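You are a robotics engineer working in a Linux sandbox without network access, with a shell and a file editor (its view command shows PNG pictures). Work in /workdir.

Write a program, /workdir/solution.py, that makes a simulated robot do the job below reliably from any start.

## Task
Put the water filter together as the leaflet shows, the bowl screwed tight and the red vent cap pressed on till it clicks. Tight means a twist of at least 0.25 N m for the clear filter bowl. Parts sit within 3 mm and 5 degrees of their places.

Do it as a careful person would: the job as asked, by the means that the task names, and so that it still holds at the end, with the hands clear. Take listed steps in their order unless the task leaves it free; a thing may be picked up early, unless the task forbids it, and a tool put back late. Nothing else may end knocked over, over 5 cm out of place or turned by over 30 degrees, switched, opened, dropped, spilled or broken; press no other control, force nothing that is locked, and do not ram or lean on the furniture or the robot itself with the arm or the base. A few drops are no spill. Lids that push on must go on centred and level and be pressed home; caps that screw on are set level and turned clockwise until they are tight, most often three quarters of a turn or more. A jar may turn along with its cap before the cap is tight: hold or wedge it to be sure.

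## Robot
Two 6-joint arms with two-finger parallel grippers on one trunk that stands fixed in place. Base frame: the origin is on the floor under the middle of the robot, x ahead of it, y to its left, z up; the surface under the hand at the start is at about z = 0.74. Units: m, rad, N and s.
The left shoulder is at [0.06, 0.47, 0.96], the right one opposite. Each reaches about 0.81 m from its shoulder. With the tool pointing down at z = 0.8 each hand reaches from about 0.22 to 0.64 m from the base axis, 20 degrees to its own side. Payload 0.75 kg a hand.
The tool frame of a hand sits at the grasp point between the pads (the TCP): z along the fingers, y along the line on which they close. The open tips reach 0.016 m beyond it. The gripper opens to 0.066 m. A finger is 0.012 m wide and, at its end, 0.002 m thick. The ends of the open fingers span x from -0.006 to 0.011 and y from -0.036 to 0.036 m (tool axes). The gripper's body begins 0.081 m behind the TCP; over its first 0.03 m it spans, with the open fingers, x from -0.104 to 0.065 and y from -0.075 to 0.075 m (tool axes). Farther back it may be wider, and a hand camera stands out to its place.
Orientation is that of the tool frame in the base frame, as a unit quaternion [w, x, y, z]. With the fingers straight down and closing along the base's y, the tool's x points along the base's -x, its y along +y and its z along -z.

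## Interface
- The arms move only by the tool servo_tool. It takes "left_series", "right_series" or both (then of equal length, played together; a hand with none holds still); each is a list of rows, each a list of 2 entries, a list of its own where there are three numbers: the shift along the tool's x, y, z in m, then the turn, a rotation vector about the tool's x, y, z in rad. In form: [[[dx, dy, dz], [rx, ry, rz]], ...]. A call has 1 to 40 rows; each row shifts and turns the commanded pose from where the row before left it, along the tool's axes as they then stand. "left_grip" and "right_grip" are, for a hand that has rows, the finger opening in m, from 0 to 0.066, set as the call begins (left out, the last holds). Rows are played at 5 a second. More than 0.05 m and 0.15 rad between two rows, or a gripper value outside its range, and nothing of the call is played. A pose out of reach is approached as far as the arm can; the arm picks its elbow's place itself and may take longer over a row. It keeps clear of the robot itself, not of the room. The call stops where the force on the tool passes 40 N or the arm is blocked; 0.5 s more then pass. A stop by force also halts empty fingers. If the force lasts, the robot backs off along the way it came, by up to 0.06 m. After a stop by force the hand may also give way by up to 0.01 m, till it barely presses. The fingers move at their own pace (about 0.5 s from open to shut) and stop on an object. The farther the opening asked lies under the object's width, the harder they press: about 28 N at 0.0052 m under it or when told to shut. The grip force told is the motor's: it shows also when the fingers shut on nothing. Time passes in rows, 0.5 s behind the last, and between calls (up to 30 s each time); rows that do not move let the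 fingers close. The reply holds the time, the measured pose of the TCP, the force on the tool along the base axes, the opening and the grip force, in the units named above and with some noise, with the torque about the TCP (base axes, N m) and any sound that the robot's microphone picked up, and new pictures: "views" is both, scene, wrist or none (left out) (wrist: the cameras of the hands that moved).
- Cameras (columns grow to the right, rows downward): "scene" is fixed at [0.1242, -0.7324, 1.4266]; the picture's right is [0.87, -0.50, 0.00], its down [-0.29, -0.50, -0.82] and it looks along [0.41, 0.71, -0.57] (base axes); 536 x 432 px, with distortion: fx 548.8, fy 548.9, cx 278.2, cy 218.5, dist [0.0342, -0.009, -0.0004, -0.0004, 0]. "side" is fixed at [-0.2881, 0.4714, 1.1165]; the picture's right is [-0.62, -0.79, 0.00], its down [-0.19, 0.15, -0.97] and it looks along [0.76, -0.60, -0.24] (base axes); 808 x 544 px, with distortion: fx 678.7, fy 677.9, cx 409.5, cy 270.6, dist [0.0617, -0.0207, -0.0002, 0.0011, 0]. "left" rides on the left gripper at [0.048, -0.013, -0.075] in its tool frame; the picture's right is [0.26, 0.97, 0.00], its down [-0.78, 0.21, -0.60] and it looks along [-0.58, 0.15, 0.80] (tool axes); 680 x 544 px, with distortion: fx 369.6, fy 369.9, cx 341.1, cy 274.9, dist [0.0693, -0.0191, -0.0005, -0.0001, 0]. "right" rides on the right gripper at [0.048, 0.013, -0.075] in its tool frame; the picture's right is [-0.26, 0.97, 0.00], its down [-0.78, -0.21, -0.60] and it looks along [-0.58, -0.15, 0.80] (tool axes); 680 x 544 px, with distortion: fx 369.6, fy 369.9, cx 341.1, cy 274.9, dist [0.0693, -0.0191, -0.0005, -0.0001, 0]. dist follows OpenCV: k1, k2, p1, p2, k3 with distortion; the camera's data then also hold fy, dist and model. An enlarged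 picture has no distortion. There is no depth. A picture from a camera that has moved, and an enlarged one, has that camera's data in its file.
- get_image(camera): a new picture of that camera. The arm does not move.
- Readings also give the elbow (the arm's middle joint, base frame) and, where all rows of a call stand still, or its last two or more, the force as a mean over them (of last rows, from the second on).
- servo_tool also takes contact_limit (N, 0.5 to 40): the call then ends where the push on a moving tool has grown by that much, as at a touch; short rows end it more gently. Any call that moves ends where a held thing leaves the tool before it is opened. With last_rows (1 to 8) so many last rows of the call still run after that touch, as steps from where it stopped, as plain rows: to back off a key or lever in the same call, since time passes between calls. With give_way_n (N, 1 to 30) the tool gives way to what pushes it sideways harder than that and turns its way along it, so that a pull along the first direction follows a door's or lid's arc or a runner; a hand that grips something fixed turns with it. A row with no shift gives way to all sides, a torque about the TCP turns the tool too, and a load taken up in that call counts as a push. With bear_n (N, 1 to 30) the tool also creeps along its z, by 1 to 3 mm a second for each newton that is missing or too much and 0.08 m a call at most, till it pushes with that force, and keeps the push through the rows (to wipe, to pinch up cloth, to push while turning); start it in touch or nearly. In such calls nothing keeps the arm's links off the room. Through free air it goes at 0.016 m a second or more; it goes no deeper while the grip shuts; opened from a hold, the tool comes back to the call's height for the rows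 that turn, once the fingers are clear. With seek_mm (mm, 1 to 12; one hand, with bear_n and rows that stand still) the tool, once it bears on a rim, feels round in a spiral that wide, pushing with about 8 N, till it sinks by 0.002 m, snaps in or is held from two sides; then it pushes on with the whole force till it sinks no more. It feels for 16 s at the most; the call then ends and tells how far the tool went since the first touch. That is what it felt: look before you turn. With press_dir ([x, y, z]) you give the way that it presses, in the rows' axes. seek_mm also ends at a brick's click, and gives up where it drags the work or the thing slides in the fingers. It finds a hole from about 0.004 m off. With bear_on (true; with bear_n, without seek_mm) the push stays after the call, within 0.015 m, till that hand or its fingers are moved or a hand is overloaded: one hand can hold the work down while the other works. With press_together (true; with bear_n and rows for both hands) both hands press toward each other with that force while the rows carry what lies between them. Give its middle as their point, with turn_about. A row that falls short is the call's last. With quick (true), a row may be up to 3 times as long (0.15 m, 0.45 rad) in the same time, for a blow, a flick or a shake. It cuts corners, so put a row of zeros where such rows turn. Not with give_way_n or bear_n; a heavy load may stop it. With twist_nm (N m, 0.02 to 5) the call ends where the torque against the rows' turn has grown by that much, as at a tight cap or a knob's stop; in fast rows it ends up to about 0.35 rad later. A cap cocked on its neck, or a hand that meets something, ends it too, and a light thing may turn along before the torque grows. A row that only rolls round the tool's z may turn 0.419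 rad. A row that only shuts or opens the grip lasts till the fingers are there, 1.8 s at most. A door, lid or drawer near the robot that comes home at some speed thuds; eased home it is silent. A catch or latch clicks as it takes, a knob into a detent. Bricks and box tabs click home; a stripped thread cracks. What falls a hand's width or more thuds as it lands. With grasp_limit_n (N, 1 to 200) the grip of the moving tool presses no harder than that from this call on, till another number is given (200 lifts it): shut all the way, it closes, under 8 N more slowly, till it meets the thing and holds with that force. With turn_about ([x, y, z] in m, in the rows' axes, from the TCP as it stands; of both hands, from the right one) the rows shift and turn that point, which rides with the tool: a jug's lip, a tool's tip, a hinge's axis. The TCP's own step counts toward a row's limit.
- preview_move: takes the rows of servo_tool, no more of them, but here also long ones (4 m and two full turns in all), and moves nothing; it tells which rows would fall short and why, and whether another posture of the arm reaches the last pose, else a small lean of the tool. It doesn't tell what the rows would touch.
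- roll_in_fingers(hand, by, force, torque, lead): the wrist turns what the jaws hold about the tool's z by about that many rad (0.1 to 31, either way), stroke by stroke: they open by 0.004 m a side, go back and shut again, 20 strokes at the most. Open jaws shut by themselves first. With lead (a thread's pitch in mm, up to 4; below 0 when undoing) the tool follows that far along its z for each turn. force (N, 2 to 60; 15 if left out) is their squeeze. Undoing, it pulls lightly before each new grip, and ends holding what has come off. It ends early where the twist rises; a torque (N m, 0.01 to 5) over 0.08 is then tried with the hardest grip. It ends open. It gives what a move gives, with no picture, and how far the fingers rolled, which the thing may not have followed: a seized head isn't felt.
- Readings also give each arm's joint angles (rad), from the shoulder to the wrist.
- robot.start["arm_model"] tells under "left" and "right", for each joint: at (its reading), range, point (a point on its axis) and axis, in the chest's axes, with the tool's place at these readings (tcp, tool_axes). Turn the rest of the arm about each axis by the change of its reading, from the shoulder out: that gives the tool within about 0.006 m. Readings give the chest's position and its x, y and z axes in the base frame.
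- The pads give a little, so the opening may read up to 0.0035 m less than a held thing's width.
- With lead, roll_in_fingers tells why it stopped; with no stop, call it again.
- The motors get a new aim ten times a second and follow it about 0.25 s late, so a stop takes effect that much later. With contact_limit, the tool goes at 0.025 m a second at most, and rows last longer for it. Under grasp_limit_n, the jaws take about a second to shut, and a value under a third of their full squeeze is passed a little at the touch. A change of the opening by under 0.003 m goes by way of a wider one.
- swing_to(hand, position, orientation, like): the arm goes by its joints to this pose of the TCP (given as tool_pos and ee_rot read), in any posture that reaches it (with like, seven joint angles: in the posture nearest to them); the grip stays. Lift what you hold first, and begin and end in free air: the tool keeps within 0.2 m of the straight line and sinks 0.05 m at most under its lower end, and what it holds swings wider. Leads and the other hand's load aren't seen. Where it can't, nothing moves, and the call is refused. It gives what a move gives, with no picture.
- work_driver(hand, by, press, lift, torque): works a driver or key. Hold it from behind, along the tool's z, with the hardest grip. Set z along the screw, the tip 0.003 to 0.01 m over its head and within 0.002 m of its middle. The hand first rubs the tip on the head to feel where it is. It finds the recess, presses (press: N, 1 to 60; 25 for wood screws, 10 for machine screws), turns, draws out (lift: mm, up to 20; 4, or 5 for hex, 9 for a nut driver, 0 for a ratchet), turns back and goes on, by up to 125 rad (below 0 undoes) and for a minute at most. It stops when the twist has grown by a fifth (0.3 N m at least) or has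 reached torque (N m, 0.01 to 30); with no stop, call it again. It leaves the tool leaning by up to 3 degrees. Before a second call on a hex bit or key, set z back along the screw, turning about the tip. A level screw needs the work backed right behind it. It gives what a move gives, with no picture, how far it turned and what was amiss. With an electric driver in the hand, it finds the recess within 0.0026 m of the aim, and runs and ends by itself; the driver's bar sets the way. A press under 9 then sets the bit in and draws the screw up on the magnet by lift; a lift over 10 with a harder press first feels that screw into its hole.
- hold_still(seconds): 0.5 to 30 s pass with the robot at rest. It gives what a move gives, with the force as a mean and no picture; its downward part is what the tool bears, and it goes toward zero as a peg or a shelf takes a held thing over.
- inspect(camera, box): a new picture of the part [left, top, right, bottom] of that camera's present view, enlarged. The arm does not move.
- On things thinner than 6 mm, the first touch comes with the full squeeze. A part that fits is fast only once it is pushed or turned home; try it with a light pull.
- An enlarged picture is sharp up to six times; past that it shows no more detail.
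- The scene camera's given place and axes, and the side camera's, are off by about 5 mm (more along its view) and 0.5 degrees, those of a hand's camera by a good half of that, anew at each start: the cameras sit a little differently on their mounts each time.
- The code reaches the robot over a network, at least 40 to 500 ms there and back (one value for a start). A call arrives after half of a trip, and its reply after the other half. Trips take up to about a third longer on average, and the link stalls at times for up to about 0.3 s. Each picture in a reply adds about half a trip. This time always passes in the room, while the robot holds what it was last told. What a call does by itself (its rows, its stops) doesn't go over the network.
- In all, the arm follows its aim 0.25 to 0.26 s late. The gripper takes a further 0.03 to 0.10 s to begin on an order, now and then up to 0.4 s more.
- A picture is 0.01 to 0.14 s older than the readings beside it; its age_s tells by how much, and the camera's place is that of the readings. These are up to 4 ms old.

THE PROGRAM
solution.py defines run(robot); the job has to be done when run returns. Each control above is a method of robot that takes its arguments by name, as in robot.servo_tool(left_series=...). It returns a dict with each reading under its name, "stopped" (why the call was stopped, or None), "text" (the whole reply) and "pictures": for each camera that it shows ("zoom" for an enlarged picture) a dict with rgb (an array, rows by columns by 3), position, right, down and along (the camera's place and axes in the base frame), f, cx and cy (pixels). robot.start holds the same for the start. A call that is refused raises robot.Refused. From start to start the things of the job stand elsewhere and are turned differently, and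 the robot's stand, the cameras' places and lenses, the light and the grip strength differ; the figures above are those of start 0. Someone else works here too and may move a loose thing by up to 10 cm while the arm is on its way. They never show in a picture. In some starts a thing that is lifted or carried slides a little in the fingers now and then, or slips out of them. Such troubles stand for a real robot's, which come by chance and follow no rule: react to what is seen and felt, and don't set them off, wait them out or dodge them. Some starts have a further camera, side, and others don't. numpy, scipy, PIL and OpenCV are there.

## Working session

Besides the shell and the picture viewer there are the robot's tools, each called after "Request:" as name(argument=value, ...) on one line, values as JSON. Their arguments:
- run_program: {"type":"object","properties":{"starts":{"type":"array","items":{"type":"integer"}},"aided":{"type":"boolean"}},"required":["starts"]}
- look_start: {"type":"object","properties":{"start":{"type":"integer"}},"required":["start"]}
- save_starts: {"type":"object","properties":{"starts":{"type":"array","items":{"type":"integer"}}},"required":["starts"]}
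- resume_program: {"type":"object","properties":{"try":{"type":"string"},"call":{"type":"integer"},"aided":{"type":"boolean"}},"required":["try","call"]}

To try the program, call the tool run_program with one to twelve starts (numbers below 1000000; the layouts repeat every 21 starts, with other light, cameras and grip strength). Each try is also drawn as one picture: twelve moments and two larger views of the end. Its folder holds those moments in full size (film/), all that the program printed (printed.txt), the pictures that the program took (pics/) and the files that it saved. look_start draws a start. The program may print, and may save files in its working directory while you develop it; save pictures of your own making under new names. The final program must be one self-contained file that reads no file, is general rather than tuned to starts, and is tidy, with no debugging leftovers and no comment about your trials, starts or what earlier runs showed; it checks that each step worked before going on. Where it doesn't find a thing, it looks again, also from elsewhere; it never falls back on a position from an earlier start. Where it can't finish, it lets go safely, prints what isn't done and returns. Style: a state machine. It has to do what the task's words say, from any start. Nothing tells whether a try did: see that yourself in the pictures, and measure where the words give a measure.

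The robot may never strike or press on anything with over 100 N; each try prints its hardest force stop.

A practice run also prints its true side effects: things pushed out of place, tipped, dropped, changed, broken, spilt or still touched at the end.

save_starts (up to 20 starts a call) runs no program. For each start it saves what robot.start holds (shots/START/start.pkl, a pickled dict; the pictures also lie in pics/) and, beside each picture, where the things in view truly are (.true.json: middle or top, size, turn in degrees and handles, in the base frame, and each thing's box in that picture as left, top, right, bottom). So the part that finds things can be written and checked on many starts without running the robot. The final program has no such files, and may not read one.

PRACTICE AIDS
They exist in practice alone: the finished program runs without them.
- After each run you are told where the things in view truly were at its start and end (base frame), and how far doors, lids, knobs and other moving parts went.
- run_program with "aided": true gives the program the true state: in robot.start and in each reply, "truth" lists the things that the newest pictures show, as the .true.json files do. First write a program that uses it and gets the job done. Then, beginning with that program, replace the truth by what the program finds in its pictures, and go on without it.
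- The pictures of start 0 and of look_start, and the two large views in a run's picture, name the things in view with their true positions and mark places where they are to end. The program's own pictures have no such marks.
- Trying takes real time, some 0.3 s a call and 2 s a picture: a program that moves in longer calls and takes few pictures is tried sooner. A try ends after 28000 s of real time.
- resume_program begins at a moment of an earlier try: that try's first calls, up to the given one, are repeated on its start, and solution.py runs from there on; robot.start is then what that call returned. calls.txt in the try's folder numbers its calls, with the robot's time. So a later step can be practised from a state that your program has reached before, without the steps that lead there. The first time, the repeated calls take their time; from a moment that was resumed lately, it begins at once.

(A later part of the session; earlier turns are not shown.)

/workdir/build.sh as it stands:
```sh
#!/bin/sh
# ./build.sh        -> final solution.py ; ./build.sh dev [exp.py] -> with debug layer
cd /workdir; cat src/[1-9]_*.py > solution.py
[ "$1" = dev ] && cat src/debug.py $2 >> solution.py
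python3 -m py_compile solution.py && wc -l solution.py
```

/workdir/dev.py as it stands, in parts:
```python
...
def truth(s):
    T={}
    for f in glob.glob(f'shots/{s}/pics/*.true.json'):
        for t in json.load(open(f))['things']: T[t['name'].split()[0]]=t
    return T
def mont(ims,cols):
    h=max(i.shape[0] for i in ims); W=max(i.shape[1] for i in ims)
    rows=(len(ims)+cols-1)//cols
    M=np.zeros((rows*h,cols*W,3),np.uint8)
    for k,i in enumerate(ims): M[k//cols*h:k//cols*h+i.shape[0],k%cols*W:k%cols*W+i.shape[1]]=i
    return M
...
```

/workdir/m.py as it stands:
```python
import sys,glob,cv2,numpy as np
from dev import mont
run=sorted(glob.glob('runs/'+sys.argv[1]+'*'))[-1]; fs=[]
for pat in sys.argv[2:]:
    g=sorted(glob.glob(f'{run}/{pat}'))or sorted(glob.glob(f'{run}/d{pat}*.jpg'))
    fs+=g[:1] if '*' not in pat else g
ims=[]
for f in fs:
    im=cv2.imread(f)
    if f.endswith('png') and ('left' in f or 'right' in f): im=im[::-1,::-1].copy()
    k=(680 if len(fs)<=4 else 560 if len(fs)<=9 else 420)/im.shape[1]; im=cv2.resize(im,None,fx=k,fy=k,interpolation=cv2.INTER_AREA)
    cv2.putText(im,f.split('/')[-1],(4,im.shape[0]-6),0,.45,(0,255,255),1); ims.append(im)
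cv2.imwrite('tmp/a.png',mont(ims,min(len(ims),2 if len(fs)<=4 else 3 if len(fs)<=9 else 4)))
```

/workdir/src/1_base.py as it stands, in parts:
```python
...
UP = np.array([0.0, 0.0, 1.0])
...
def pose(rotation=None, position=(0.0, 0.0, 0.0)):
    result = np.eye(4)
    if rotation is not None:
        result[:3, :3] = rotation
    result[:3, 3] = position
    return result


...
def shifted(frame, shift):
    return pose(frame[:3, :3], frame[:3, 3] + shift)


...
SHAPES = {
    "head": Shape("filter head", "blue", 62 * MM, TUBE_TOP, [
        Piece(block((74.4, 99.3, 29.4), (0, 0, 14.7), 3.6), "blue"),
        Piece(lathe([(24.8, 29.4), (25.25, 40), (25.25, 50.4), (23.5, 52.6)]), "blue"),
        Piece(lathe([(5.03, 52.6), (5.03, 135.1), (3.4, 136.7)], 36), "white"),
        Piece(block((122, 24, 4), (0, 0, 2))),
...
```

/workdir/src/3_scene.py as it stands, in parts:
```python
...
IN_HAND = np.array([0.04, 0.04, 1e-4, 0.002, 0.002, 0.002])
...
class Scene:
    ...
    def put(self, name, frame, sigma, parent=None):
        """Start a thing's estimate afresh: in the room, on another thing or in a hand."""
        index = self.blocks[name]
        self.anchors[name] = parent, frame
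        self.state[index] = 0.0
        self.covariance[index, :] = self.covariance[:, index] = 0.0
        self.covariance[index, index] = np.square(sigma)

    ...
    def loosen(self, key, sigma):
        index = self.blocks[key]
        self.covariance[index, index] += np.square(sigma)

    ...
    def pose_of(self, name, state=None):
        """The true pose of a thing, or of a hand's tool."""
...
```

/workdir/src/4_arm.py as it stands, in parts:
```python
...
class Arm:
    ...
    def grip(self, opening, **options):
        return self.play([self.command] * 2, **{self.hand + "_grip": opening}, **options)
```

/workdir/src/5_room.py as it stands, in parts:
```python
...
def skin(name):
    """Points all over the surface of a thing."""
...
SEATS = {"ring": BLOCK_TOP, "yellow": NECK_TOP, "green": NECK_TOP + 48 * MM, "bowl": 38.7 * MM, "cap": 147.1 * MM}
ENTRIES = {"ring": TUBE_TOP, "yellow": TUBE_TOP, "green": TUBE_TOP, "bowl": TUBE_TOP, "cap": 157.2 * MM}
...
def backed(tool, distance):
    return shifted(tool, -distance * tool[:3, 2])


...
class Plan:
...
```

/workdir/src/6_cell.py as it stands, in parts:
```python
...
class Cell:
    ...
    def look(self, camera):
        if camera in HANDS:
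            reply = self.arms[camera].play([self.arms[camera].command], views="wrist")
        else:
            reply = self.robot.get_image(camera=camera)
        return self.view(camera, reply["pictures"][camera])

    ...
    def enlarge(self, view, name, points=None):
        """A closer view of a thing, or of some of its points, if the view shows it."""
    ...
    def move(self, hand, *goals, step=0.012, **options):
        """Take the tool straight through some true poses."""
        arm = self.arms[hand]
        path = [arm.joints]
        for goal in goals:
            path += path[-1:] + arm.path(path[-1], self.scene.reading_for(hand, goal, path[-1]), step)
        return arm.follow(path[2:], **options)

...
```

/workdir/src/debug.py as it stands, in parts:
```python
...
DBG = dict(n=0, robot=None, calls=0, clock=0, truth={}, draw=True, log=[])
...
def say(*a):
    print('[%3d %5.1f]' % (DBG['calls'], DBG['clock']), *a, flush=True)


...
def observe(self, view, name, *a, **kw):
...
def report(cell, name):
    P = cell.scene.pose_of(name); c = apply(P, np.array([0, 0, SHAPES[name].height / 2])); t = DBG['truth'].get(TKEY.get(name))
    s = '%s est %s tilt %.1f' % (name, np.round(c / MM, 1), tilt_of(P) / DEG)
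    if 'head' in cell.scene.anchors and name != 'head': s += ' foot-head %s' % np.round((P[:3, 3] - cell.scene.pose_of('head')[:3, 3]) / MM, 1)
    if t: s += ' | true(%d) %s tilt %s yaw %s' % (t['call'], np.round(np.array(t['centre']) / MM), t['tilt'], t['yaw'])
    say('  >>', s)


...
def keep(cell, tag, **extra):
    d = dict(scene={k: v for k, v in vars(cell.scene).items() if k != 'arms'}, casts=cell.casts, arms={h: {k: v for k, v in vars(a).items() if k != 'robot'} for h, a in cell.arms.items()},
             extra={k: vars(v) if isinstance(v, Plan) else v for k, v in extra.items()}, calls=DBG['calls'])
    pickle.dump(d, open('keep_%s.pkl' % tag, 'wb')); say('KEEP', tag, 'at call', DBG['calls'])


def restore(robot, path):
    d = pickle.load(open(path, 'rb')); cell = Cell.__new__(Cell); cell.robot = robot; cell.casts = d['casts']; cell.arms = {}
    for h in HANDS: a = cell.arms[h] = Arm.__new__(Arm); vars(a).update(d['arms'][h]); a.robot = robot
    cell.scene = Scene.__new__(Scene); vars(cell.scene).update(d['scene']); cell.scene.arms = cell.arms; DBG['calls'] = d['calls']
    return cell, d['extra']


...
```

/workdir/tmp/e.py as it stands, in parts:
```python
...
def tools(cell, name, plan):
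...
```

Request:
resume_program(try="015_start1", call=305, aided=true)

```text
start 1: the program ran to its end; ended at 829 s after 35 calls; force stops 0; side effects: filter vent is still touched; picture: runs/018_start1/film.png
truly, at the start (base frame, m): black seal ring middle [0.425, -0.067, 0.744], turned 76.0 degrees; yellow softener cartridge middle [0.362, -0.223, 0.764], turned 169.0 degrees; green carbon cartridge middle [0.48, 0.314, 0.756], turned 60.0 degrees; clear filter bowl middle [0.584, -0.244, 0.799], turned -175.0 degrees; red vent cap middle [0.516, 0.242, 0.748], turned 163.0 degrees
truly, at the end (base frame, m): black seal ring middle [0.52, -0.05, 0.774], turned 46.0 degrees; yellow softener cartridge middle [0.521, -0.049, 0.817], turned -158.0 degrees; green carbon cartridge middle [0.52, -0.05, 0.857], turned 31.0 degrees; clear filter bowl middle [0.52, -0.05, 0.838], turned -150.0 degrees; red vent cap middle [0.519, -0.049, 0.912], turned 142.0 degrees; leaflet middle [0.76, -0.049, 0.873], turned -94.0 degrees
801.2]      obs bowl left* ok sup 0.68 n 71 sur 2.2 d(mm) [-0.3  0.6  0.1] rot 0.2
[329 801.2]   >> cap est [468.2  -0.1 914.4] tilt 0.2 foot-head [-48.3  51.3 165.9] | true(329) [471.   3. 917.] tilt 1 yaw 141.0
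[330 805.0]    mv left to [494. -25. 930.] err [-2.1  0.3 -2.6] deg [ 0.2 -0.1 -0.8] aim-q [  2  -5 -28  27  10 -36] F [ 3 -4  0] M [ 0.25  0.08 -0.07] op 16.9/31
[331 806.1]      obs cap left ok sup 0.66 n 25 sur 0.1 d(mm) [ 0. -0. -0.] rot 0.1
[331 806.1]      obs head left ok sup 1.00 n 14 sur 1.2 d(mm) [-0.2 -0.1 -0.4] rot 0.1
[331 806.1]      obs bowl left ok sup 0.78 n 100 sur 2.9 d(mm) [-0.2 -0.1 -1.2] rot 0.1
[332 806.1]      obs cap left* NO sup 0.53 n 59 sur 0.9 d(mm) [-0.2  0.3  0.1] rot 0.4
[332 806.1]      obs bowl left* NO sup 0.43 n 62 sur 1.6 d(mm) [-0.1  0.2 -0.5] rot 0.0
[332 806.1]   >> cap est [494.9 -28.5 915.8] tilt 0.1 foot-head [-21.8  23.  167.3] | true(332) [498. -26. 917.] tilt 1 yaw 141.0
[333 809.9]    mv left to [514. -48. 926.] err [-1.3  1.8 -2.3] deg [ 0.3 -0.2 -0.3] aim-q [ -3  -2 -32   4  11 -11] F [ 0  1 -1] M [0.11 0.19 0.  ] op 16.9/31
[334 813.2]    mv left to [514. -48. 926.] err [-0.1  1.4 -2.1] deg [ 0.4 -0.3 -0.1] aim-q [  0  -5 -12  -8   2  -3] F [ 4 -2 -2] M [-0.26 -0.08  0.05] op 16.9/31
[335 816.5]    mv left to [514. -48. 926.] err [-0.7  1.3 -2.4] deg [ 0.3 -0.1 -0.2] aim-q [ -1  -6 -12  -2  -1  -7] F [ 3 -4 -1] M [0.12 0.   0.03] op 16.9/31
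[336 819.7]    mv left to [514. -48. 926.] err [-0.4  0.6 -4.3] deg [ 0.3 -0.1 -0.2] aim-q [ -3 -11  -9   0   1  -8] F [ 4 -4 -1] M [0.09 0.26 0.02] op 16.9/32
[337 823.0]    mv left to [514. -48. 926.] err [-1.7  1.  -3.8] deg [ 0.2  0.2 -0.3] aim-q [ -1  -7 -13  12  -1 -17] F [-2  4 -2] M [-0.05  0.06  0.05] op 16.9/31
[338 826.1]    mv left to [514. -48. 926.] err [-0.6 -0.3 -2.9] deg [-0.1 -0.  -0.1] aim-q [-3 -9 -9 10  5 -9] F [ 10 -11   0] M [ 0.27  0.08 -0.04] op 16.9/31
[339 827.3]      obs cap left ok sup 0.61 n 23 sur 0.1 d(mm) [ 0. -0.  0.] rot 0.1
[339 827.3]      obs head left ok sup 1.00 n 17 sur 0.8 d(mm) [-0.1  0.1 -0.3] rot 0.0
[339 827.3]      obs bowl left ok sup 0.71 n 94 sur 2.4 d(mm) [-0.1  0.4 -0.7] rot 0.1
[340 827.3]      obs cap left* NO sup 0.58 n 64 sur 1.3 d(mm) [ 1.  -0.3 -0.5] rot 0.9
[340 827.3]      obs bowl left* NO sup 0.54 n 82 sur 1.6 d(mm) [ 0.2  0.1 -0.5] rot 0.0
[340 827.3]   >> cap est [515.8 -51.8 911.1] tilt 0.2 foot-head [ -0.7  -0.5 162.6] | true(340) [519. -49. 912.] tilt 1 yaw 142.0
[340 827.3] KEEP cap at call 340
```

```bash
cd /workdir && cut -c1-200 runs/018_start1/printed.txt; python3 m.py 018 'd*_bowl.jpg' 'd*_cap.jpg'
```

```text
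[308 753.8]    mv right to [509. -81. 882.] err [-0.  -1.4  0.3] deg [-0.  -0.2  0.2] aim-q [ -1 -34  -7  -4   3   7] F [4 1 0] M [-0.16  0.23  0.23] op 65.9/0
[309 754.9]      obs head right ok sup 0.84 n 54 sur 1.3 d(mm) [0.3 0.2 0.1] rot 0.0
[309 754.9]      obs bowl right ok sup 0.65 n 142 sur 3.1 d(mm) [-0.  -0.7 -4. ] rot 0.2
[309 754.9]   >> bowl est [516.6 -51.5 834.1] tilt 0.1 foot-head [-0.  -0.2 34.9] | true(309) [520. -50. 838.] tilt 0 yaw -150.0
[310 757.7]    mv right to [ 505. -105.  915.] err [ 0.1 -0.9 -0.2] deg [-0.  -0.2 -0. ] aim-q [ -2 -34  -7  -3   6   1] F [5 2 0] M [-0.16  0.25  0.21] op 65.9/0
[311 758.9]      obs head right ok sup 0.80 n 43 sur 0.7 d(mm) [0.2 0.1 0.1] rot 0.0
[311 758.9]      obs bowl right ok sup 0.66 n 120 sur 1.9 d(mm) [-0.2 -0.5  0. ] rot 0.2
[311 758.9]   >> bowl est [516.5 -51.7 834.1] tilt 0.2 foot-head [-0.1 -0.3 34.9] | true(311) [520. -50. 838.] tilt 0 yaw -150.0
[311 758.9] PICK cap left [ 50.   1. -27. -49.]
[312 763.1]    mv right to [ 330. -330. 1000.] err [-0.   0.5  0.4] deg [ 0.  -0.3 -0.2] aim-q [ -6 -16  -4   1   6  -6] F [ 0  0 -3] M [ 0.2  -0.2   0.02] op 65.9/0
[312 763.1]    travel right q [ 0.47 -0.28  2.08  0.03  1.14 -0.18] op 65.9 cpu 0.0
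[313 767.0]    mv left to [466. 265. 800.] err [ 2.  -1.  -2.8] deg [-0.2 -0.1 -0.3] aim-q [ -1 -16  -7 -15   3   9] F [0 0 0] M [ 0.1   0.16 -0.01] op 40.0/0
[313 767.0]    travel left q [-0.46  0.46  2.27  0.05 -0.47 -0.02] op 40.0 cpu 0.0
[314 768.1]      obs cap left ok sup 0.98 n 45 sur 0.9 d(mm) [-0.1  1.2  0.2] rot 0.0
[314 768.1]      obs head left NO sup 0.86 n 12 sur 1.8 d(mm) [3.4 0.6 0.3] rot 0.1
[315 771.0]    mv left to [487. 255. 780.] err [-0.2 -0.2 -3.8] deg [ 0.2  0.1 -0.6] aim-q [ -6 -14 -13 -20   7   7] F [-2  1 -4] M [-0.13 -0.18  0.07] op 40.0/0
[316 772.1]      obs cap left ok sup 0.98 n 53 sur 0.7 d(mm) [-0.4  0.   0.1] rot 0.0
[317 774.9]    mv left to [507. 245. 761.] err [ 1.2  1.3 -2. ] deg [ 0.1 -0.  -0.1] aim-q [ -8 -10 -12 -10   5   4] F [-4  3  1] M [-0.04 -0.13 -0.11] op 40.0/0
[318 778.0]    mv left to [507. 245. 761.] err [ 2.2 -0.5 -1.7] deg [ 0.  -0.2 -0. ] aim-q [ -4 -13  -7  -1  -2  -3] F [-3  1  0] M [-0.15 -0.21  0.12] op 40.0/0
[319 780.9]    mv left to [507. 245. 761.] err [ 1.6 -1.2 -1.5] deg [-0.2 -0.2 -0.4] aim-q [ -5 -12  -9 -13   1   8] F [-2  1  0] M [ 0.07  0.03 -0.07] op 40.0/0
[320 783.9]    mv left to [507. 245. 761.] err [ 1.7 -1.2 -1.5] deg [-0.3 -0.3 -0.3] aim-q [ -5 -13  -9 -15   4  11] F [-1 -1 -2] M [-0.04  0.    0.08] op 40.0/0
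[321 786.8]    mv left to [507. 245. 761.] err [ 2.1 -1.5 -2. ] deg [ 0.  -0.2 -0.5] aim-q [ -5 -14  -6 -19  -1   9] F [ 0 -2 -1] M [-0.04 -0.03  0.1 ] op 40.0/0
[322 789.9]    mv left to [507. 245. 761.] err [ 1.7 -1.1 -1.1] deg [-0.1 -0.3 -0.6] aim-q [ -6 -11  -9 -24   2  13] F [-1  0 -2] M [-0.07 -0.02  0.11] op 40.0/0
[323 791.1]      obs cap left ok sup 0.64 n 43 sur 0.3 d(mm) [-0.1 -0.  -0.1] rot 0.0
[323 791.1]   >> cap est [512.  242.2 748.5] tilt 0.0 foot-head [ -4.4 293.5   0.1] | true(323) [516. 242. 748.] tilt 0 yaw 163.0
[324 792.9] closed 0.0169 31.1
[325 795.0]    mv left to [509. 244. 790.] err [ 0.1 -1.3 -4.2] deg [ 0.1  0.2 -0.4] aim-q [  3 -38   4  -7   5   4] F [ 1 -2 -2] M [0.08 0.24 0.11] op 16.9/32
[326 796.1]      obs cap left ok sup 0.64 n 25 sur 0.7 d(mm) [ 1.  -0.7 -0.1] rot 0.7
[326 796.1]   >> cap est [513.1 240.2 774.4] tilt 0.5 foot-head [ -3.2 291.5  25.9] | true(326) [516. 241. 775.] tilt 0 yaw 163.0
[326 796.1] 0.0169 31.2
[327 800.1]    mv left to [467.   5. 929.] err [-3.1 -0.2 -3.3] deg [ 0.3  0.  -0.7] aim-q [ -1  -6 -26  23   8 -31] F [ 0  0 -1] M [0.16 0.19 0.04] op 16.9/32
[327 800.1]    travel left q [-0.85  0.5   1.53 -0.07  0.23  0.09] op 16.9 cpu 0.1
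[328 801.2]      obs cap left ok sup 0.64 n 25 sur 0.3 d(mm) [ 0.3 -0.1 -0.1] rot 0.3
[328 801.2]      obs bowl left ok sup 0.79 n 76 sur 1.7 d(mm) [-0.   0.8  0.1] rot 0.1
[329 801.2]      obs cap left* NO sup 0.60 n 67 sur 1.3 d(mm) [ 1.1 -0.4 -0.6] rot 1.0
[329 801.2]      obs bowl left* ok sup 0.68 n 71 sur 2.2 d(mm) [-0.3  0.6  0.1] rot 0.2
[329 801.2]   >> cap est [468.2  -0.1 914.4] tilt 0.2 foot-head [-48.3  51.3 165.9] | true(329) [471.   3. 917.] tilt 1 yaw 141.0
[330 805.0]    mv left to [494. -25. 930.] err [-2.1  0.3 -2.6] deg [ 0.2 -0.1 -0.8] aim-q [  2  -5 -28  27  10 -36] F [ 3 -4  0] M [ 0.25  0.08 -0.07] op 16.9/31
[331 806.1]      obs cap left ok sup 0.66 n 25 sur 0.1 d(mm) [ 0. -0. -0.] rot 0.1
[331 806.1]      obs head left ok sup 1.00 n 14 sur 1.2 d(mm) [-0.2 -0.1 -0.4] rot 0.1
[331 806.1]      obs bowl left ok sup 0.78 n 100 sur 2.9 d(mm) [-0.2 -0.1 -1.2] rot 0.1
[332 806.1]      obs cap left* NO sup 0.53 n 59 sur 0.9 d(mm) [-0.2  0.3  0.1] rot 0.4
[332 806.1]      obs bowl left* NO sup 0.43 n 62 sur 1.6 d(mm) [-0.1  0.2 -0.5] rot 0.0
[332 806.1]   >> cap est [494.9 -28.5 915.8] tilt 0.1 foot-head [-21.8  23.  167.3] | true(332) [498. -26. 917.] tilt 1 yaw 141.0
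[333 809.9]    mv left to [514. -48. 926.] err [-1.3  1.8 -2.3] deg [ 0.3 -0.2 -0.3] aim-q [ -3  -2 -32   4  11 -11] F [ 0  1 -1] M [0.11 0.19 0.  ] op 16.9/31
[334 813.2]    mv left to [514. -48. 926.] err [-0.1  1.4 -2.1] deg [ 0.4 -0.3 -0.1] aim-q [  0  -5 -12  -8   2  -3] F [ 4 -2 -2] M [-0.26 -0.08  0.05] op 16.9/31
[335 816.5]    mv left to [514. -48. 926.] err [-0.7  1.3 -2.4] deg [ 0.3 -0.1 -0.2] aim-q [ -1  -6 -12  -2  -1  -7] F [ 3 -4 -1] M [0.12 0.   0.03] op 16.9/31
[336 819.7]    mv left to [514. -48. 926.] err [-0.4  0.6 -4.3] deg [ 0.3 -0.1 -0.2] aim-q [ -3 -11  -9   0   1  -8] F [ 4 -4 -1] M [0.09 0.26 0.02] op 16.9/32
[337 823.0]    mv left to [514. -48. 926.] err [-1.7  1.  -3.8] deg [ 0.2  0.2 -0.3] aim-q [ -1  -7 -13  12  -1 -17] F [-2  4 -2] M [-0.05  0.06  0.05] op 16.9/31
[338 826.1]    mv left to [514. -48. 926.] err [-0.6 -0.3 -2.9] deg [-0.1 -0.  -0.1] aim-q [-3 -9 -9 10  5 -9] F [ 10 -11   0] M [ 0.27  0.08 -0.04] op 16.9/31
[339 827.3]      obs cap left ok sup 0.61 n 23 sur 0.1 d(mm) [ 0. -0.  0.] rot 0.1
[339 827.3]      obs head left ok sup 1.00 n 17 sur 0.8 d(mm) [-0.1  0.1 -0.3] rot 0.0
[339 827.3]      obs bowl left ok sup 0.71 n 94 sur 2.4 d(mm) [-0.1  0.4 -0.7] rot 0.1
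[340 827.3]      obs cap left* NO sup 0.58 n 64 sur 1.3 d(mm) [ 1.  -0.3 -0.5] rot 0.9
[340 827.3]      obs bowl left* NO sup 0.54 n 82 sur 1.6 d(mm) [ 0.2  0.1 -0.5] rot 0.0
[340 827.3]   >> cap est [515.8 -51.8 911.1] tilt 0.2 foot-head [ -0.7  -0.5 162.6] | true(340) [519. -49. 912.] tilt 1 yaw 142.0
[340 827.3] KEEP cap at call 340
```

View /workdir/tmp/a.png

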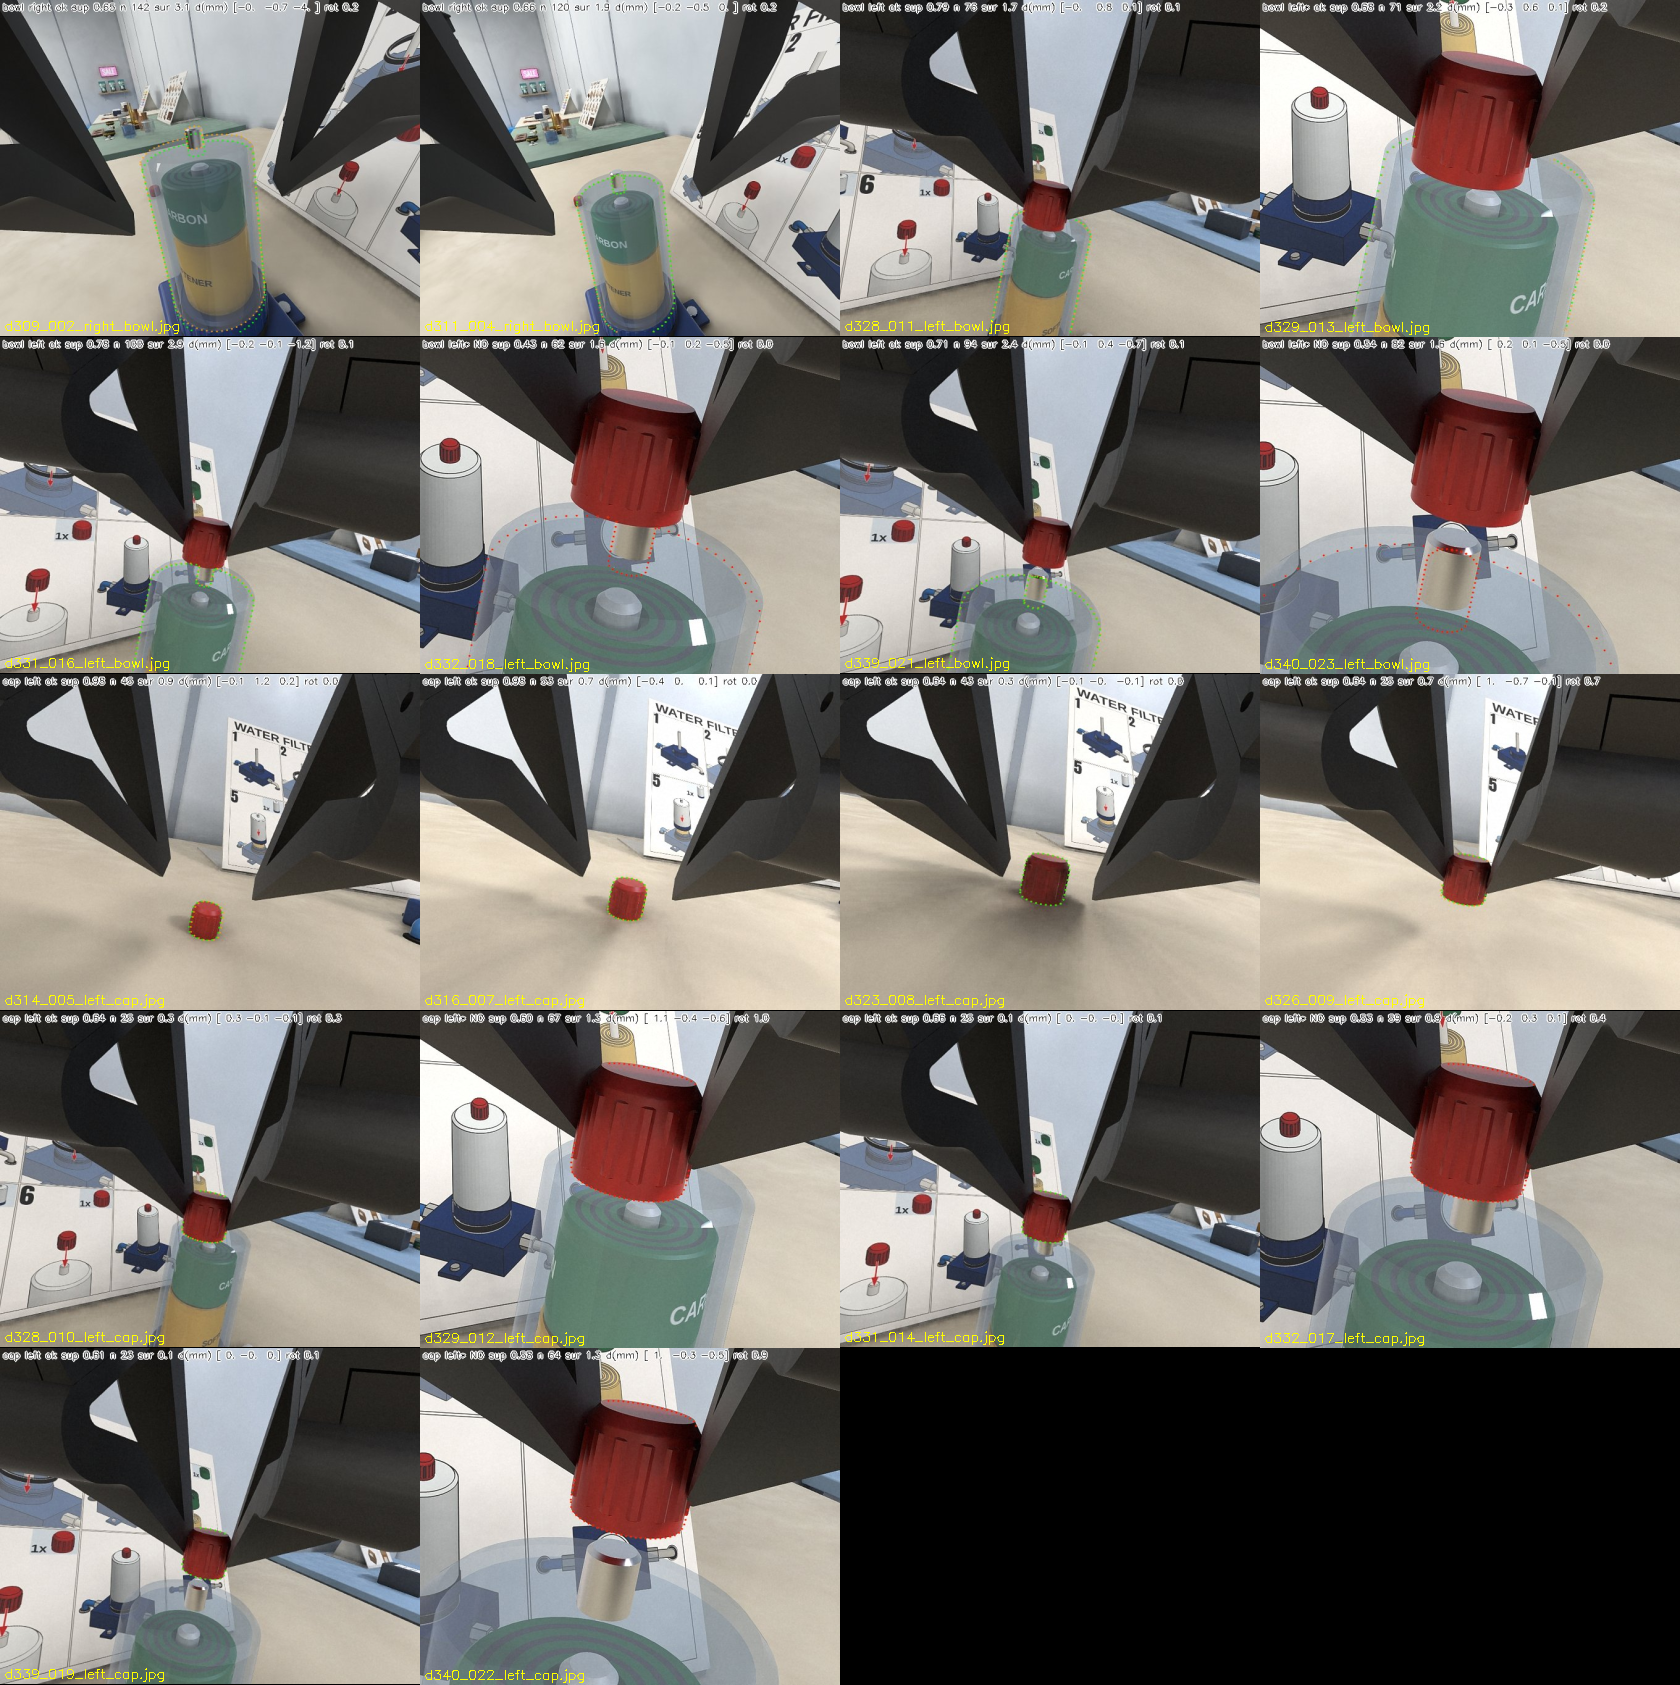

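```bash
cd /workdir
grep -h -A8 '"clear' shots/1/pics/000_scene.true.json | head -3; python3 -c "
from dev import *
for k,v in truth(1).items(): print(v)"
cat > e7.py <<'E'


def experiment(robot):
    cell, extra = restore(robot, '/workdir/runs/018_start1/keep_cap.pkl'); plan = Plan(**extra['plan'])
    scene, hand = cell.scene, plan.hand; arm = cell.arms[hand]; name = 'cap'
    scene.put('bowl', pose(None, SEATS['bowl'] * UP), [.002, .002, 1e-4, .0002, .0002, .001], 'head')
    scene.loosen((hand, 'base'), [0, 0, 0, .001, .001, .001])
    at, see, height, settle = tools(cell, name, plan)
    top = SHAPES['bowl'].pieces[2:]
    def see():
        view = cell.look(hand); scene.loosen(name, IN_HAND * .2)
        scene.observe(view, name, .45); scene.observe(view, 'head'); scene.observe(view, 'bowl', .5, top)
        z = cell.enlarge(view, 'cap', np.vstack([skin('cap'), skin('cap') - .015 * UP])); scene.observe(z, 'bowl', 2, top)
        report(cell, 'bowl'); report(cell, name)
    see()
    bias = np.zeros(3); E = ENTRIES[name]
    for k in range(8):
        goal = at(E + .005)
        cell.move(hand, shifted(goal, bias + .007 * UP), shifted(goal, bias), step=.003)
        err = scene.pose_of(hand)[:3, 3] - goal[:3, 3]; bias -= .5 * err
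        if k < 2: continue
        cell.move(hand, shifted(at(E + .008), bias), shifted(at(E - .007), bias), step=.003); see()
        if height() < E - .003: break
    keep(cell, 'in', plan=plan)
    for d in (.015, .025, .035, .045, .06):
        cell.move(hand, shifted(at(E - d), bias), step=.004); say(DBG['last']['text'][:200].split('\n')[0]); see()
        if 'click' in DBG['last']['text']: break
    cell.move(hand, scene.pose_of(hand), step=.004)
    arm.grip(.04); cell.move(hand, backed(scene.pose_of(hand), .04)); cell.look(hand)
E
cat e0.py e7.py > tmp/e.py; ./build.sh dev tmp/e.py
```

```text
{"time_s": 0.0, "things": [{"name": "black seal ring", "centre": [0.425, -0.067, 0.744], "size": [0.059, 0.059, 0.008], "yaw": 76.0, "tilt": 0, "foot_top_z": [0.74, 0.748], "box": [314, 248, 339, 265]}, {"name": "yellow softener cartridge", "centre": [0.362, -0.223, 0.764], "size": [0.044, 0.044, 0.048], "yaw": 169.0, "tilt": 0, "foot_top_z": [0.74, 0.788], "box": [360, 210, 380, 235]}, {"name": "green carbon cartridge", "centre": [0.48, 0.314, 0.756], "size": [0.044, 0.044, 0.032], "yaw": 60.0, "tilt": 0, "foot_top_z": [0.74, 0.772], "box": [225, 340, 249, 369]}, {"name": "clear filter bowl", "centre": [0.584, -0.244, 0.799], "size": [0.059, 0.059, 0.119], "yaw": -175.0, "tilt": 0, "foot_top_z": [0.74, 0.859], "box": [277, 170, 300, 217]}, {"name": "red vent cap", "centre": [0.516, 0.242, 0.748], "size": [0.018, 0.018, 0.017], "yaw": 163.0, "tilt": 0, "foot_top_z": [0.74, 0.757], "box": [231, 322, 241, 335]}]}
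{'name': 'black seal ring', 'centre': [0.425, -0.067, 0.744], 'size': [0.059, 0.059, 0.008], 'yaw': 76.0, 'tilt': 0, 'foot_top_z': [0.74, 0.748], 'box': [106, 140, 166, 170]}
{'name': 'yellow softener cartridge', 'centre': [0.362, -0.223, 0.764], 'size': [0.044, 0.044, 0.048], 'yaw': 169.0, 'tilt': 0, 'foot_top_z': [0.74, 0.788]}
{'name': 'green carbon cartridge', 'centre': [0.48, 0.314, 0.756], 'size': [0.044, 0.044, 0.032], 'yaw': 60.0, 'tilt': 0, 'foot_top_z': [0.74, 0.772], 'box': [417, 262, 452, 301]}
{'name': 'clear filter bowl', 'centre': [0.584, -0.244, 0.799], 'size': [0.059, 0.059, 0.119], 'yaw': -175.0, 'tilt': 0, 'foot_top_z': [0.74, 0.859]}
{'name': 'red vent cap', 'centre': [0.516, 0.242, 0.748], 'size': [0.018, 0.018, 0.017], 'yaw': 163.0, 'tilt': 0, 'foot_top_z': [0.74, 0.757], 'box': [369, 280, 384, 296]}
1528 solution.py
```

Request:
resume_program(try="018_start1", call=340, aided=true)

```text
start 1: the program ran to its end; ended at 878 s after 27 calls; force stops 1, the hardest at 51 N; side effects: none; picture: runs/019_start1/film.png
truly, at the start (base frame, m): black seal ring middle [0.425, -0.067, 0.744], turned 76.0 degrees; yellow softener cartridge middle [0.362, -0.223, 0.764], turned 169.0 degrees; green carbon cartridge middle [0.48, 0.314, 0.756], turned 60.0 degrees; clear filter bowl middle [0.584, -0.244, 0.799], turned -175.0 degrees; red vent cap middle [0.516, 0.242, 0.748], turned 163.0 degrees
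truly, at the end (base frame, m): black seal ring middle [0.52, -0.05, 0.774], turned 46.0 degrees; yellow softener cartridge middle [0.521, -0.049, 0.817], turned -158.0 degrees; green carbon cartridge middle [0.52, -0.05, 0.857], turned 31.0 degrees; clear filter bowl middle [0.52, -0.05, 0.838], turned -150.0 degrees; red vent cap middle [0.52, -0.05, 0.897], turned 145.0 degrees; leaflet middle [0.76, -0.049, 0.873], turned -94.0 degrees
 38.5] | true(357) [520. -50. 838.] tilt 0 yaw -150.0
[357 859.0]   >> cap est [518.7 -53.1 894.6] tilt 1.3 foot-head [  2.2  -1.8 146.1] | true(357) [520. -50. 896.] tilt 1 yaw 142.0
[358 863.3]    mv left to [514. -48. 877.] err [ 2.4 -2.7 26.9] deg [-1.9 -1.9 -0.5] aim-q [ -5  31  -4  25   6 -32] F [-12  15  11] M [-0.23 -0.08  0.01] op 16.6/31
[358 863.3] clock: 863.3
[359 864.4]      obs cap left ok sup 0.86 n 31 sur 3.5 d(mm) [ 0.8 -0.   1.1] rot 1.5
[359 864.4]      obs head left ok sup 1.00 n 18 sur 1.1 d(mm) [ 0.   0.2 -0.3] rot 0.1
[359 864.4]      obs bowl left ok sup 0.79 n 80 sur 1.8 d(mm) [ 0.3  0.1 -0.4] rot 0.1
[360 864.4]      obs bowl left* NO sup 0.52 n 32 sur 1.4 d(mm) [ 0.3  0.  -0.2] rot 0.0
[360 864.4]   >> bowl est [516.6 -51.7 837.7] tilt 0.1 foot-head [-0.   0.  38.5] | true(360) [520. -50. 838.] tilt 0 yaw -150.0
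[360 864.4]   >> cap est [521.4 -55.9 893.2] tilt 1.2 foot-head [  4.8  -4.3 144.8] | true(360) [520. -50. 896.] tilt 0 yaw 144.0
[361 869.0]    !! servo_tool stopped in row 13 (left hand): the force on the tool passed its limit at 51 N (the readings are from after the stop); the commanded pose is now the measured one ['stopped in row 13 (left hand): the force on the tool passed its limit at 51 N (the readings are from after the stop); the commanded pose is now the measured one']
[361 869.0]    mv left to [513. -48. 861.] err [ 4.3 -4.  42.6] deg [-2.8 -2.5 -0.4] aim-q [ -7  52   0  42   0 -47] F [-6  7  3] M [-0.04 -0.26  0.06] op 16.6/31
[361 869.0] clock: 869.0
[362 870.1]      obs cap left ok sup 0.76 n 25 sur 2.8 d(mm) [-0.3  0.   1.3] rot 0.3
[362 870.1]      obs head left ok sup 1.00 n 19 sur 0.8 d(mm) [0.2 0.1 0.1] rot 0.1
[362 870.1]      obs bowl left ok sup 0.71 n 71 sur 1.4 d(mm) [ 0.5  0.1 -0.1] rot 0.1
[363 870.1]      obs bowl left* NO sup 0.44 n 32 sur 1.5 d(mm) [0.5 0.1 0. ] rot 0.1
[363 870.1]   >> bowl est [516.7 -51.7 837.7] tilt 0.1 foot-head [-0.   0.  38.5] | true(363) [520. -50. 838.] tilt 0 yaw -150.0
[363 870.1]   >> cap est [522.3 -56.7 894.3] tilt 4.1 foot-head [  5.9  -5.4 145.9] | true(363) [520. -50. 896.] tilt 1 yaw 145.0
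[364 873.0]    !! servo_tool None ['heard: pop']
[364 873.0]    mv left to [518. -52. 904.] err [ 0.1 -0.4  1.5] deg [-0.1 -0.3 -0.1] aim-q [  0 -22  -9   2   2  -5] F [ 0  1 -6] M [-0.17 -0.02  0.06] op 16.2/31
[366 876.9]    mv left to [496. -28. 930.] err [ 0.8 -3.5 13.7] deg [-1.6 -1.2 -0.5] aim-q [  2 -23   1  76  11 -78] F [ 1 -2 -3] M [-0.1  -0.21 -0.04] op 40.3/0
```

```bash
cd /workdir && grep -v "obs head" runs/019_start1/printed.txt | cut -c1-200 ; python3 - <<'E'
import glob,cv2
from dev import mont
fs=sorted(glob.glob('runs/019_start1/d*_bowl.jpg'))[1::2]
cv2.imwrite('tmp/a.png',mont([cv2.resize(cv2.imread(f),(420,336),interpolation=cv2.INTER_AREA) for f in fs],4))
E
```

```text
[341 829.6]      obs cap left ok sup 0.61 n 23 sur 0.1 d(mm) [ 0. -0.  0.] rot 0.1
[341 829.6]      obs bowl left ok sup 0.83 n 111 sur 0.6 d(mm) [-0.   0.  -0.3] rot 0.1
[342 829.6]      obs bowl left* NO sup 0.73 n 111 sur 1.3 d(mm) [ 0.1 -0.   0.1] rot 0.2
[342 829.6]   >> bowl est [516.5 -51.3 837.7] tilt 0.0 foot-head [-0.   0.  38.5] | true(342) [520. -50. 838.] tilt 0 yaw -150.0
[342 829.6]   >> cap est [515.7 -51.4 911.5] tilt 0.3 foot-head [ -0.8  -0.1 163. ] | true(342) [519. -49. 912.] tilt 1 yaw 142.0
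[343 833.9]    mv left to [513. -48. 923.] err [-1.7  0.4 -4.7] deg [ 0.1  0.2 -0.5] aim-q [ -1  -8 -14  24   5 -27] F [-3  4 -1] M [-0.05  0.04  0.03] op 16.9/31
[344 837.3]    mv left to [514. -48. 925.] err [-0.7  0.2 -4.3] deg [ 0.1  0.  -0.7] aim-q [  0 -11 -10  27   5 -34] F [ 6 -6  0] M [ 0.2   0.1  -0.04] op 16.9/31
[345 840.6]    mv left to [514. -48. 926.] err [-1.8  1.1 -5.4] deg [ 0.3  0.4 -0.5] aim-q [ -4  -9 -14  23   0 -26] F [-3  3 -3] M [-0.12 -0.24  0.02] op 16.9/31
[346 844.1]    mv left to [515. -48. 915.] err [-0.8  0.4 -2. ] deg [-0.   0.  -0.3] aim-q [ -4  -6 -11  11   3 -13] F [ 3 -2 -1] M [0.04 0.15 0.02] op 16.9/32
[347 845.3]      obs cap left ok sup 0.66 n 25 sur 0.1 d(mm) [ 0. -0. -0.] rot 0.1
[347 845.3]      obs bowl left ok sup 0.86 n 101 sur 0.8 d(mm) [-0.  -0.  -0.1] rot 0.1
[348 845.3]      obs bowl left* NO sup 0.84 n 83 sur 1.5 d(mm) [ 0.4 -0.2 -0. ] rot 0.2
[348 845.3]   >> bowl est [516.4 -51.3 837.7] tilt 0.1 foot-head [-0.   0.  38.5] | true(348) [520. -50. 838.] tilt 0 yaw -150.0
[348 845.3]   >> cap est [517.  -51.6 901.2] tilt 0.1 foot-head [  0.5  -0.3 152.7] | true(348) [520. -50. 902.] tilt 1 yaw 142.0
[348 845.3] KEEP in at call 348
[349 848.4]    mv left to [515. -48. 907.] err [-0.6 -0.2  1.1] deg [-0.1 -0.4 -0.7] aim-q [ -4  -3 -10  22   5 -31] F [-4  4 -1] M [-0.12 -0.25 -0.03] op 16.9/31
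[349 848.4] clock: 848.4
[350 849.5]      obs cap left ok sup 0.63 n 24 sur 0.1 d(mm) [ 0. -0. -0.] rot 0.1
[350 849.5]      obs bowl left ok sup 0.88 n 93 sur 0.7 d(mm) [ 0.2 -0.1 -0.1] rot 0.1
[351 849.5]      obs bowl left* NO sup 0.86 n 62 sur 1.8 d(mm) [ 0.4 -0.2 -0.1] rot 0.3
[351 849.5]   >> bowl est [516.4 -51.2 837.6] tilt 0.1 foot-head [-0.  -0.  38.4] | true(351) [520. -50. 838.] tilt 0 yaw -150.0
[351 849.5]   >> cap est [517.1 -52.1 896.3] tilt 0.3 foot-head [  0.7  -0.8 147.8] | true(351) [520. -50. 897.] tilt 0 yaw 141.0
[352 852.9]    !! servo_tool None ['heard: snap']
[352 852.9]    mv left to [515. -48. 897.] err [ 0.5 -0.4  9.9] deg [-0.4 -0.8 -0.3] aim-q [ -3   8  -5   5  -2 -12] F [ 1 -1  9] M [0.27 0.31 0.06] op 16.9/30
[352 852.9] clock: 852.9
[353 854.0]      obs cap left ok sup 0.63 n 24 sur 0.2 d(mm) [ 0.1  0.  -0.1] rot 0.2
[353 854.0]      obs bowl left ok sup 0.88 n 85 sur 1.4 d(mm) [ 0.3  0.1 -0.3] rot 0.0
[354 854.0]      obs bowl left* NO sup 0.98 n 51 sur 1.6 d(mm) [ 0.5 -0.  -0.2] rot 0.1
[354 854.0]   >> bowl est [516.4 -51.3 837.7] tilt 0.1 foot-head [-0.   0.  38.4] | true(354) [520. -50. 838.] tilt 0 yaw -150.0
[354 854.0]   >> cap est [518.4 -52.5 895.1] tilt 0.9 foot-head [  2.   -1.2 146.7] | true(354) [520. -50. 896.] tilt 0 yaw 142.0
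[355 857.9]    mv left to [514. -48. 887.] err [ 0.6 -0.8 19.2] deg [-1.2 -1.3 -0.5] aim-q [ -5  24  -9  20   1 -27] F [-17  21  13] M [ 0.   -0.01  0.01] op 16.9/31
[355 857.9] clock: 857.9
[356 859.0]      obs cap left ok sup 0.63 n 24 sur 0.5 d(mm) [ 0.   0.1 -0. ] rot 0.5
[356 859.0]      obs bowl left ok sup 0.88 n 85 sur 2.6 d(mm) [ 0.4 -0.4 -0.5] rot 0.1
[357 859.0]      obs bowl left* NO sup 0.87 n 41 sur 1.5 d(mm) [ 0.3 -0.1 -0.3] rot 0.1
[357 859.0]   >> bowl est [516.5 -51.4 837.7] tilt 0.1 foot-head [-0.   0.  38.5] | true(357) [520. -50. 838.] tilt 0 yaw -150.0
[357 859.0]   >> cap est [518.7 -53.1 894.6] tilt 1.3 foot-head [  2.2  -1.8 146.1] | true(357) [520. -50. 896.] tilt 1 yaw 142.0
[358 863.3]    mv left to [514. -48. 877.] err [ 2.4 -2.7 26.9] deg [-1.9 -1.9 -0.5] aim-q [ -5  31  -4  25   6 -32] F [-12  15  11] M [-0.23 -0.08  0.01] op 16.6/31
[358 863.3] clock: 863.3
[359 864.4]      obs cap left ok sup 0.86 n 31 sur 3.5 d(mm) [ 0.8 -0.   1.1] rot 1.5
[359 864.4]      obs bowl left ok sup 0.79 n 80 sur 1.8 d(mm) [ 0.3  0.1 -0.4] rot 0.1
[360 864.4]      obs bowl left* NO sup 0.52 n 32 sur 1.4 d(mm) [ 0.3  0.  -0.2] rot 0.0
[360 864.4]   >> bowl est [516.6 -51.7 837.7] tilt 0.1 foot-head [-0.   0.  38.5] | true(360) [520. -50. 838.] tilt 0 yaw -150.0
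[360 864.4]   >> cap est [521.4 -55.9 893.2] tilt 1.2 foot-head [  4.8  -4.3 144.8] | true(360) [520. -50. 896.] tilt 0 yaw 144.0
[361 869.0]    !! servo_tool stopped in row 13 (left hand): the force on the tool passed its limit at 51 N (the readings are from after the stop); the commanded pose is now the measured one ['stopped 
[361 869.0]    mv left to [513. -48. 861.] err [ 4.3 -4.  42.6] deg [-2.8 -2.5 -0.4] aim-q [ -7  52   0  42   0 -47] F [-6  7  3] M [-0.04 -0.26  0.06] op 16.6/31
[361 869.0] clock: 869.0
[362 870.1]      obs cap left ok sup 0.76 n 25 sur 2.8 d(mm) [-0.3  0.   1.3] rot 0.3
[362 870.1]      obs bowl left ok sup 0.71 n 71 sur 1.4 d(mm) [ 0.5  0.1 -0.1] rot 0.1
[363 870.1]      obs bowl left* NO sup 0.44 n 32 sur 1.5 d(mm) [0.5 0.1 0. ] rot 0.1
[363 870.1]   >> bowl est [516.7 -51.7 837.7] tilt 0.1 foot-head [-0.   0.  38.5] | true(363) [520. -50. 838.] tilt 0 yaw -150.0
[363 870.1]   >> cap est [522.3 -56.7 894.3] tilt 4.1 foot-head [  5.9  -5.4 145.9] | true(363) [520. -50. 896.] tilt 1 yaw 145.0
[364 873.0]    !! servo_tool None ['heard: pop']
[364 873.0]    mv left to [518. -52. 904.] err [ 0.1 -0.4  1.5] deg [-0.1 -0.3 -0.1] aim-q [  0 -22  -9   2   2  -5] F [ 0  1 -6] M [-0.17 -0.02  0.06] op 16.2/31
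[366 876.9]    mv left to [496. -28. 930.] err [ 0.8 -3.5 13.7] deg [-1.6 -1.2 -0.5] aim-q [  2 -23   1  76  11 -78] F [ 1 -2 -3] M [-0.1  -0.21 -0.04] op 40.3/0
```

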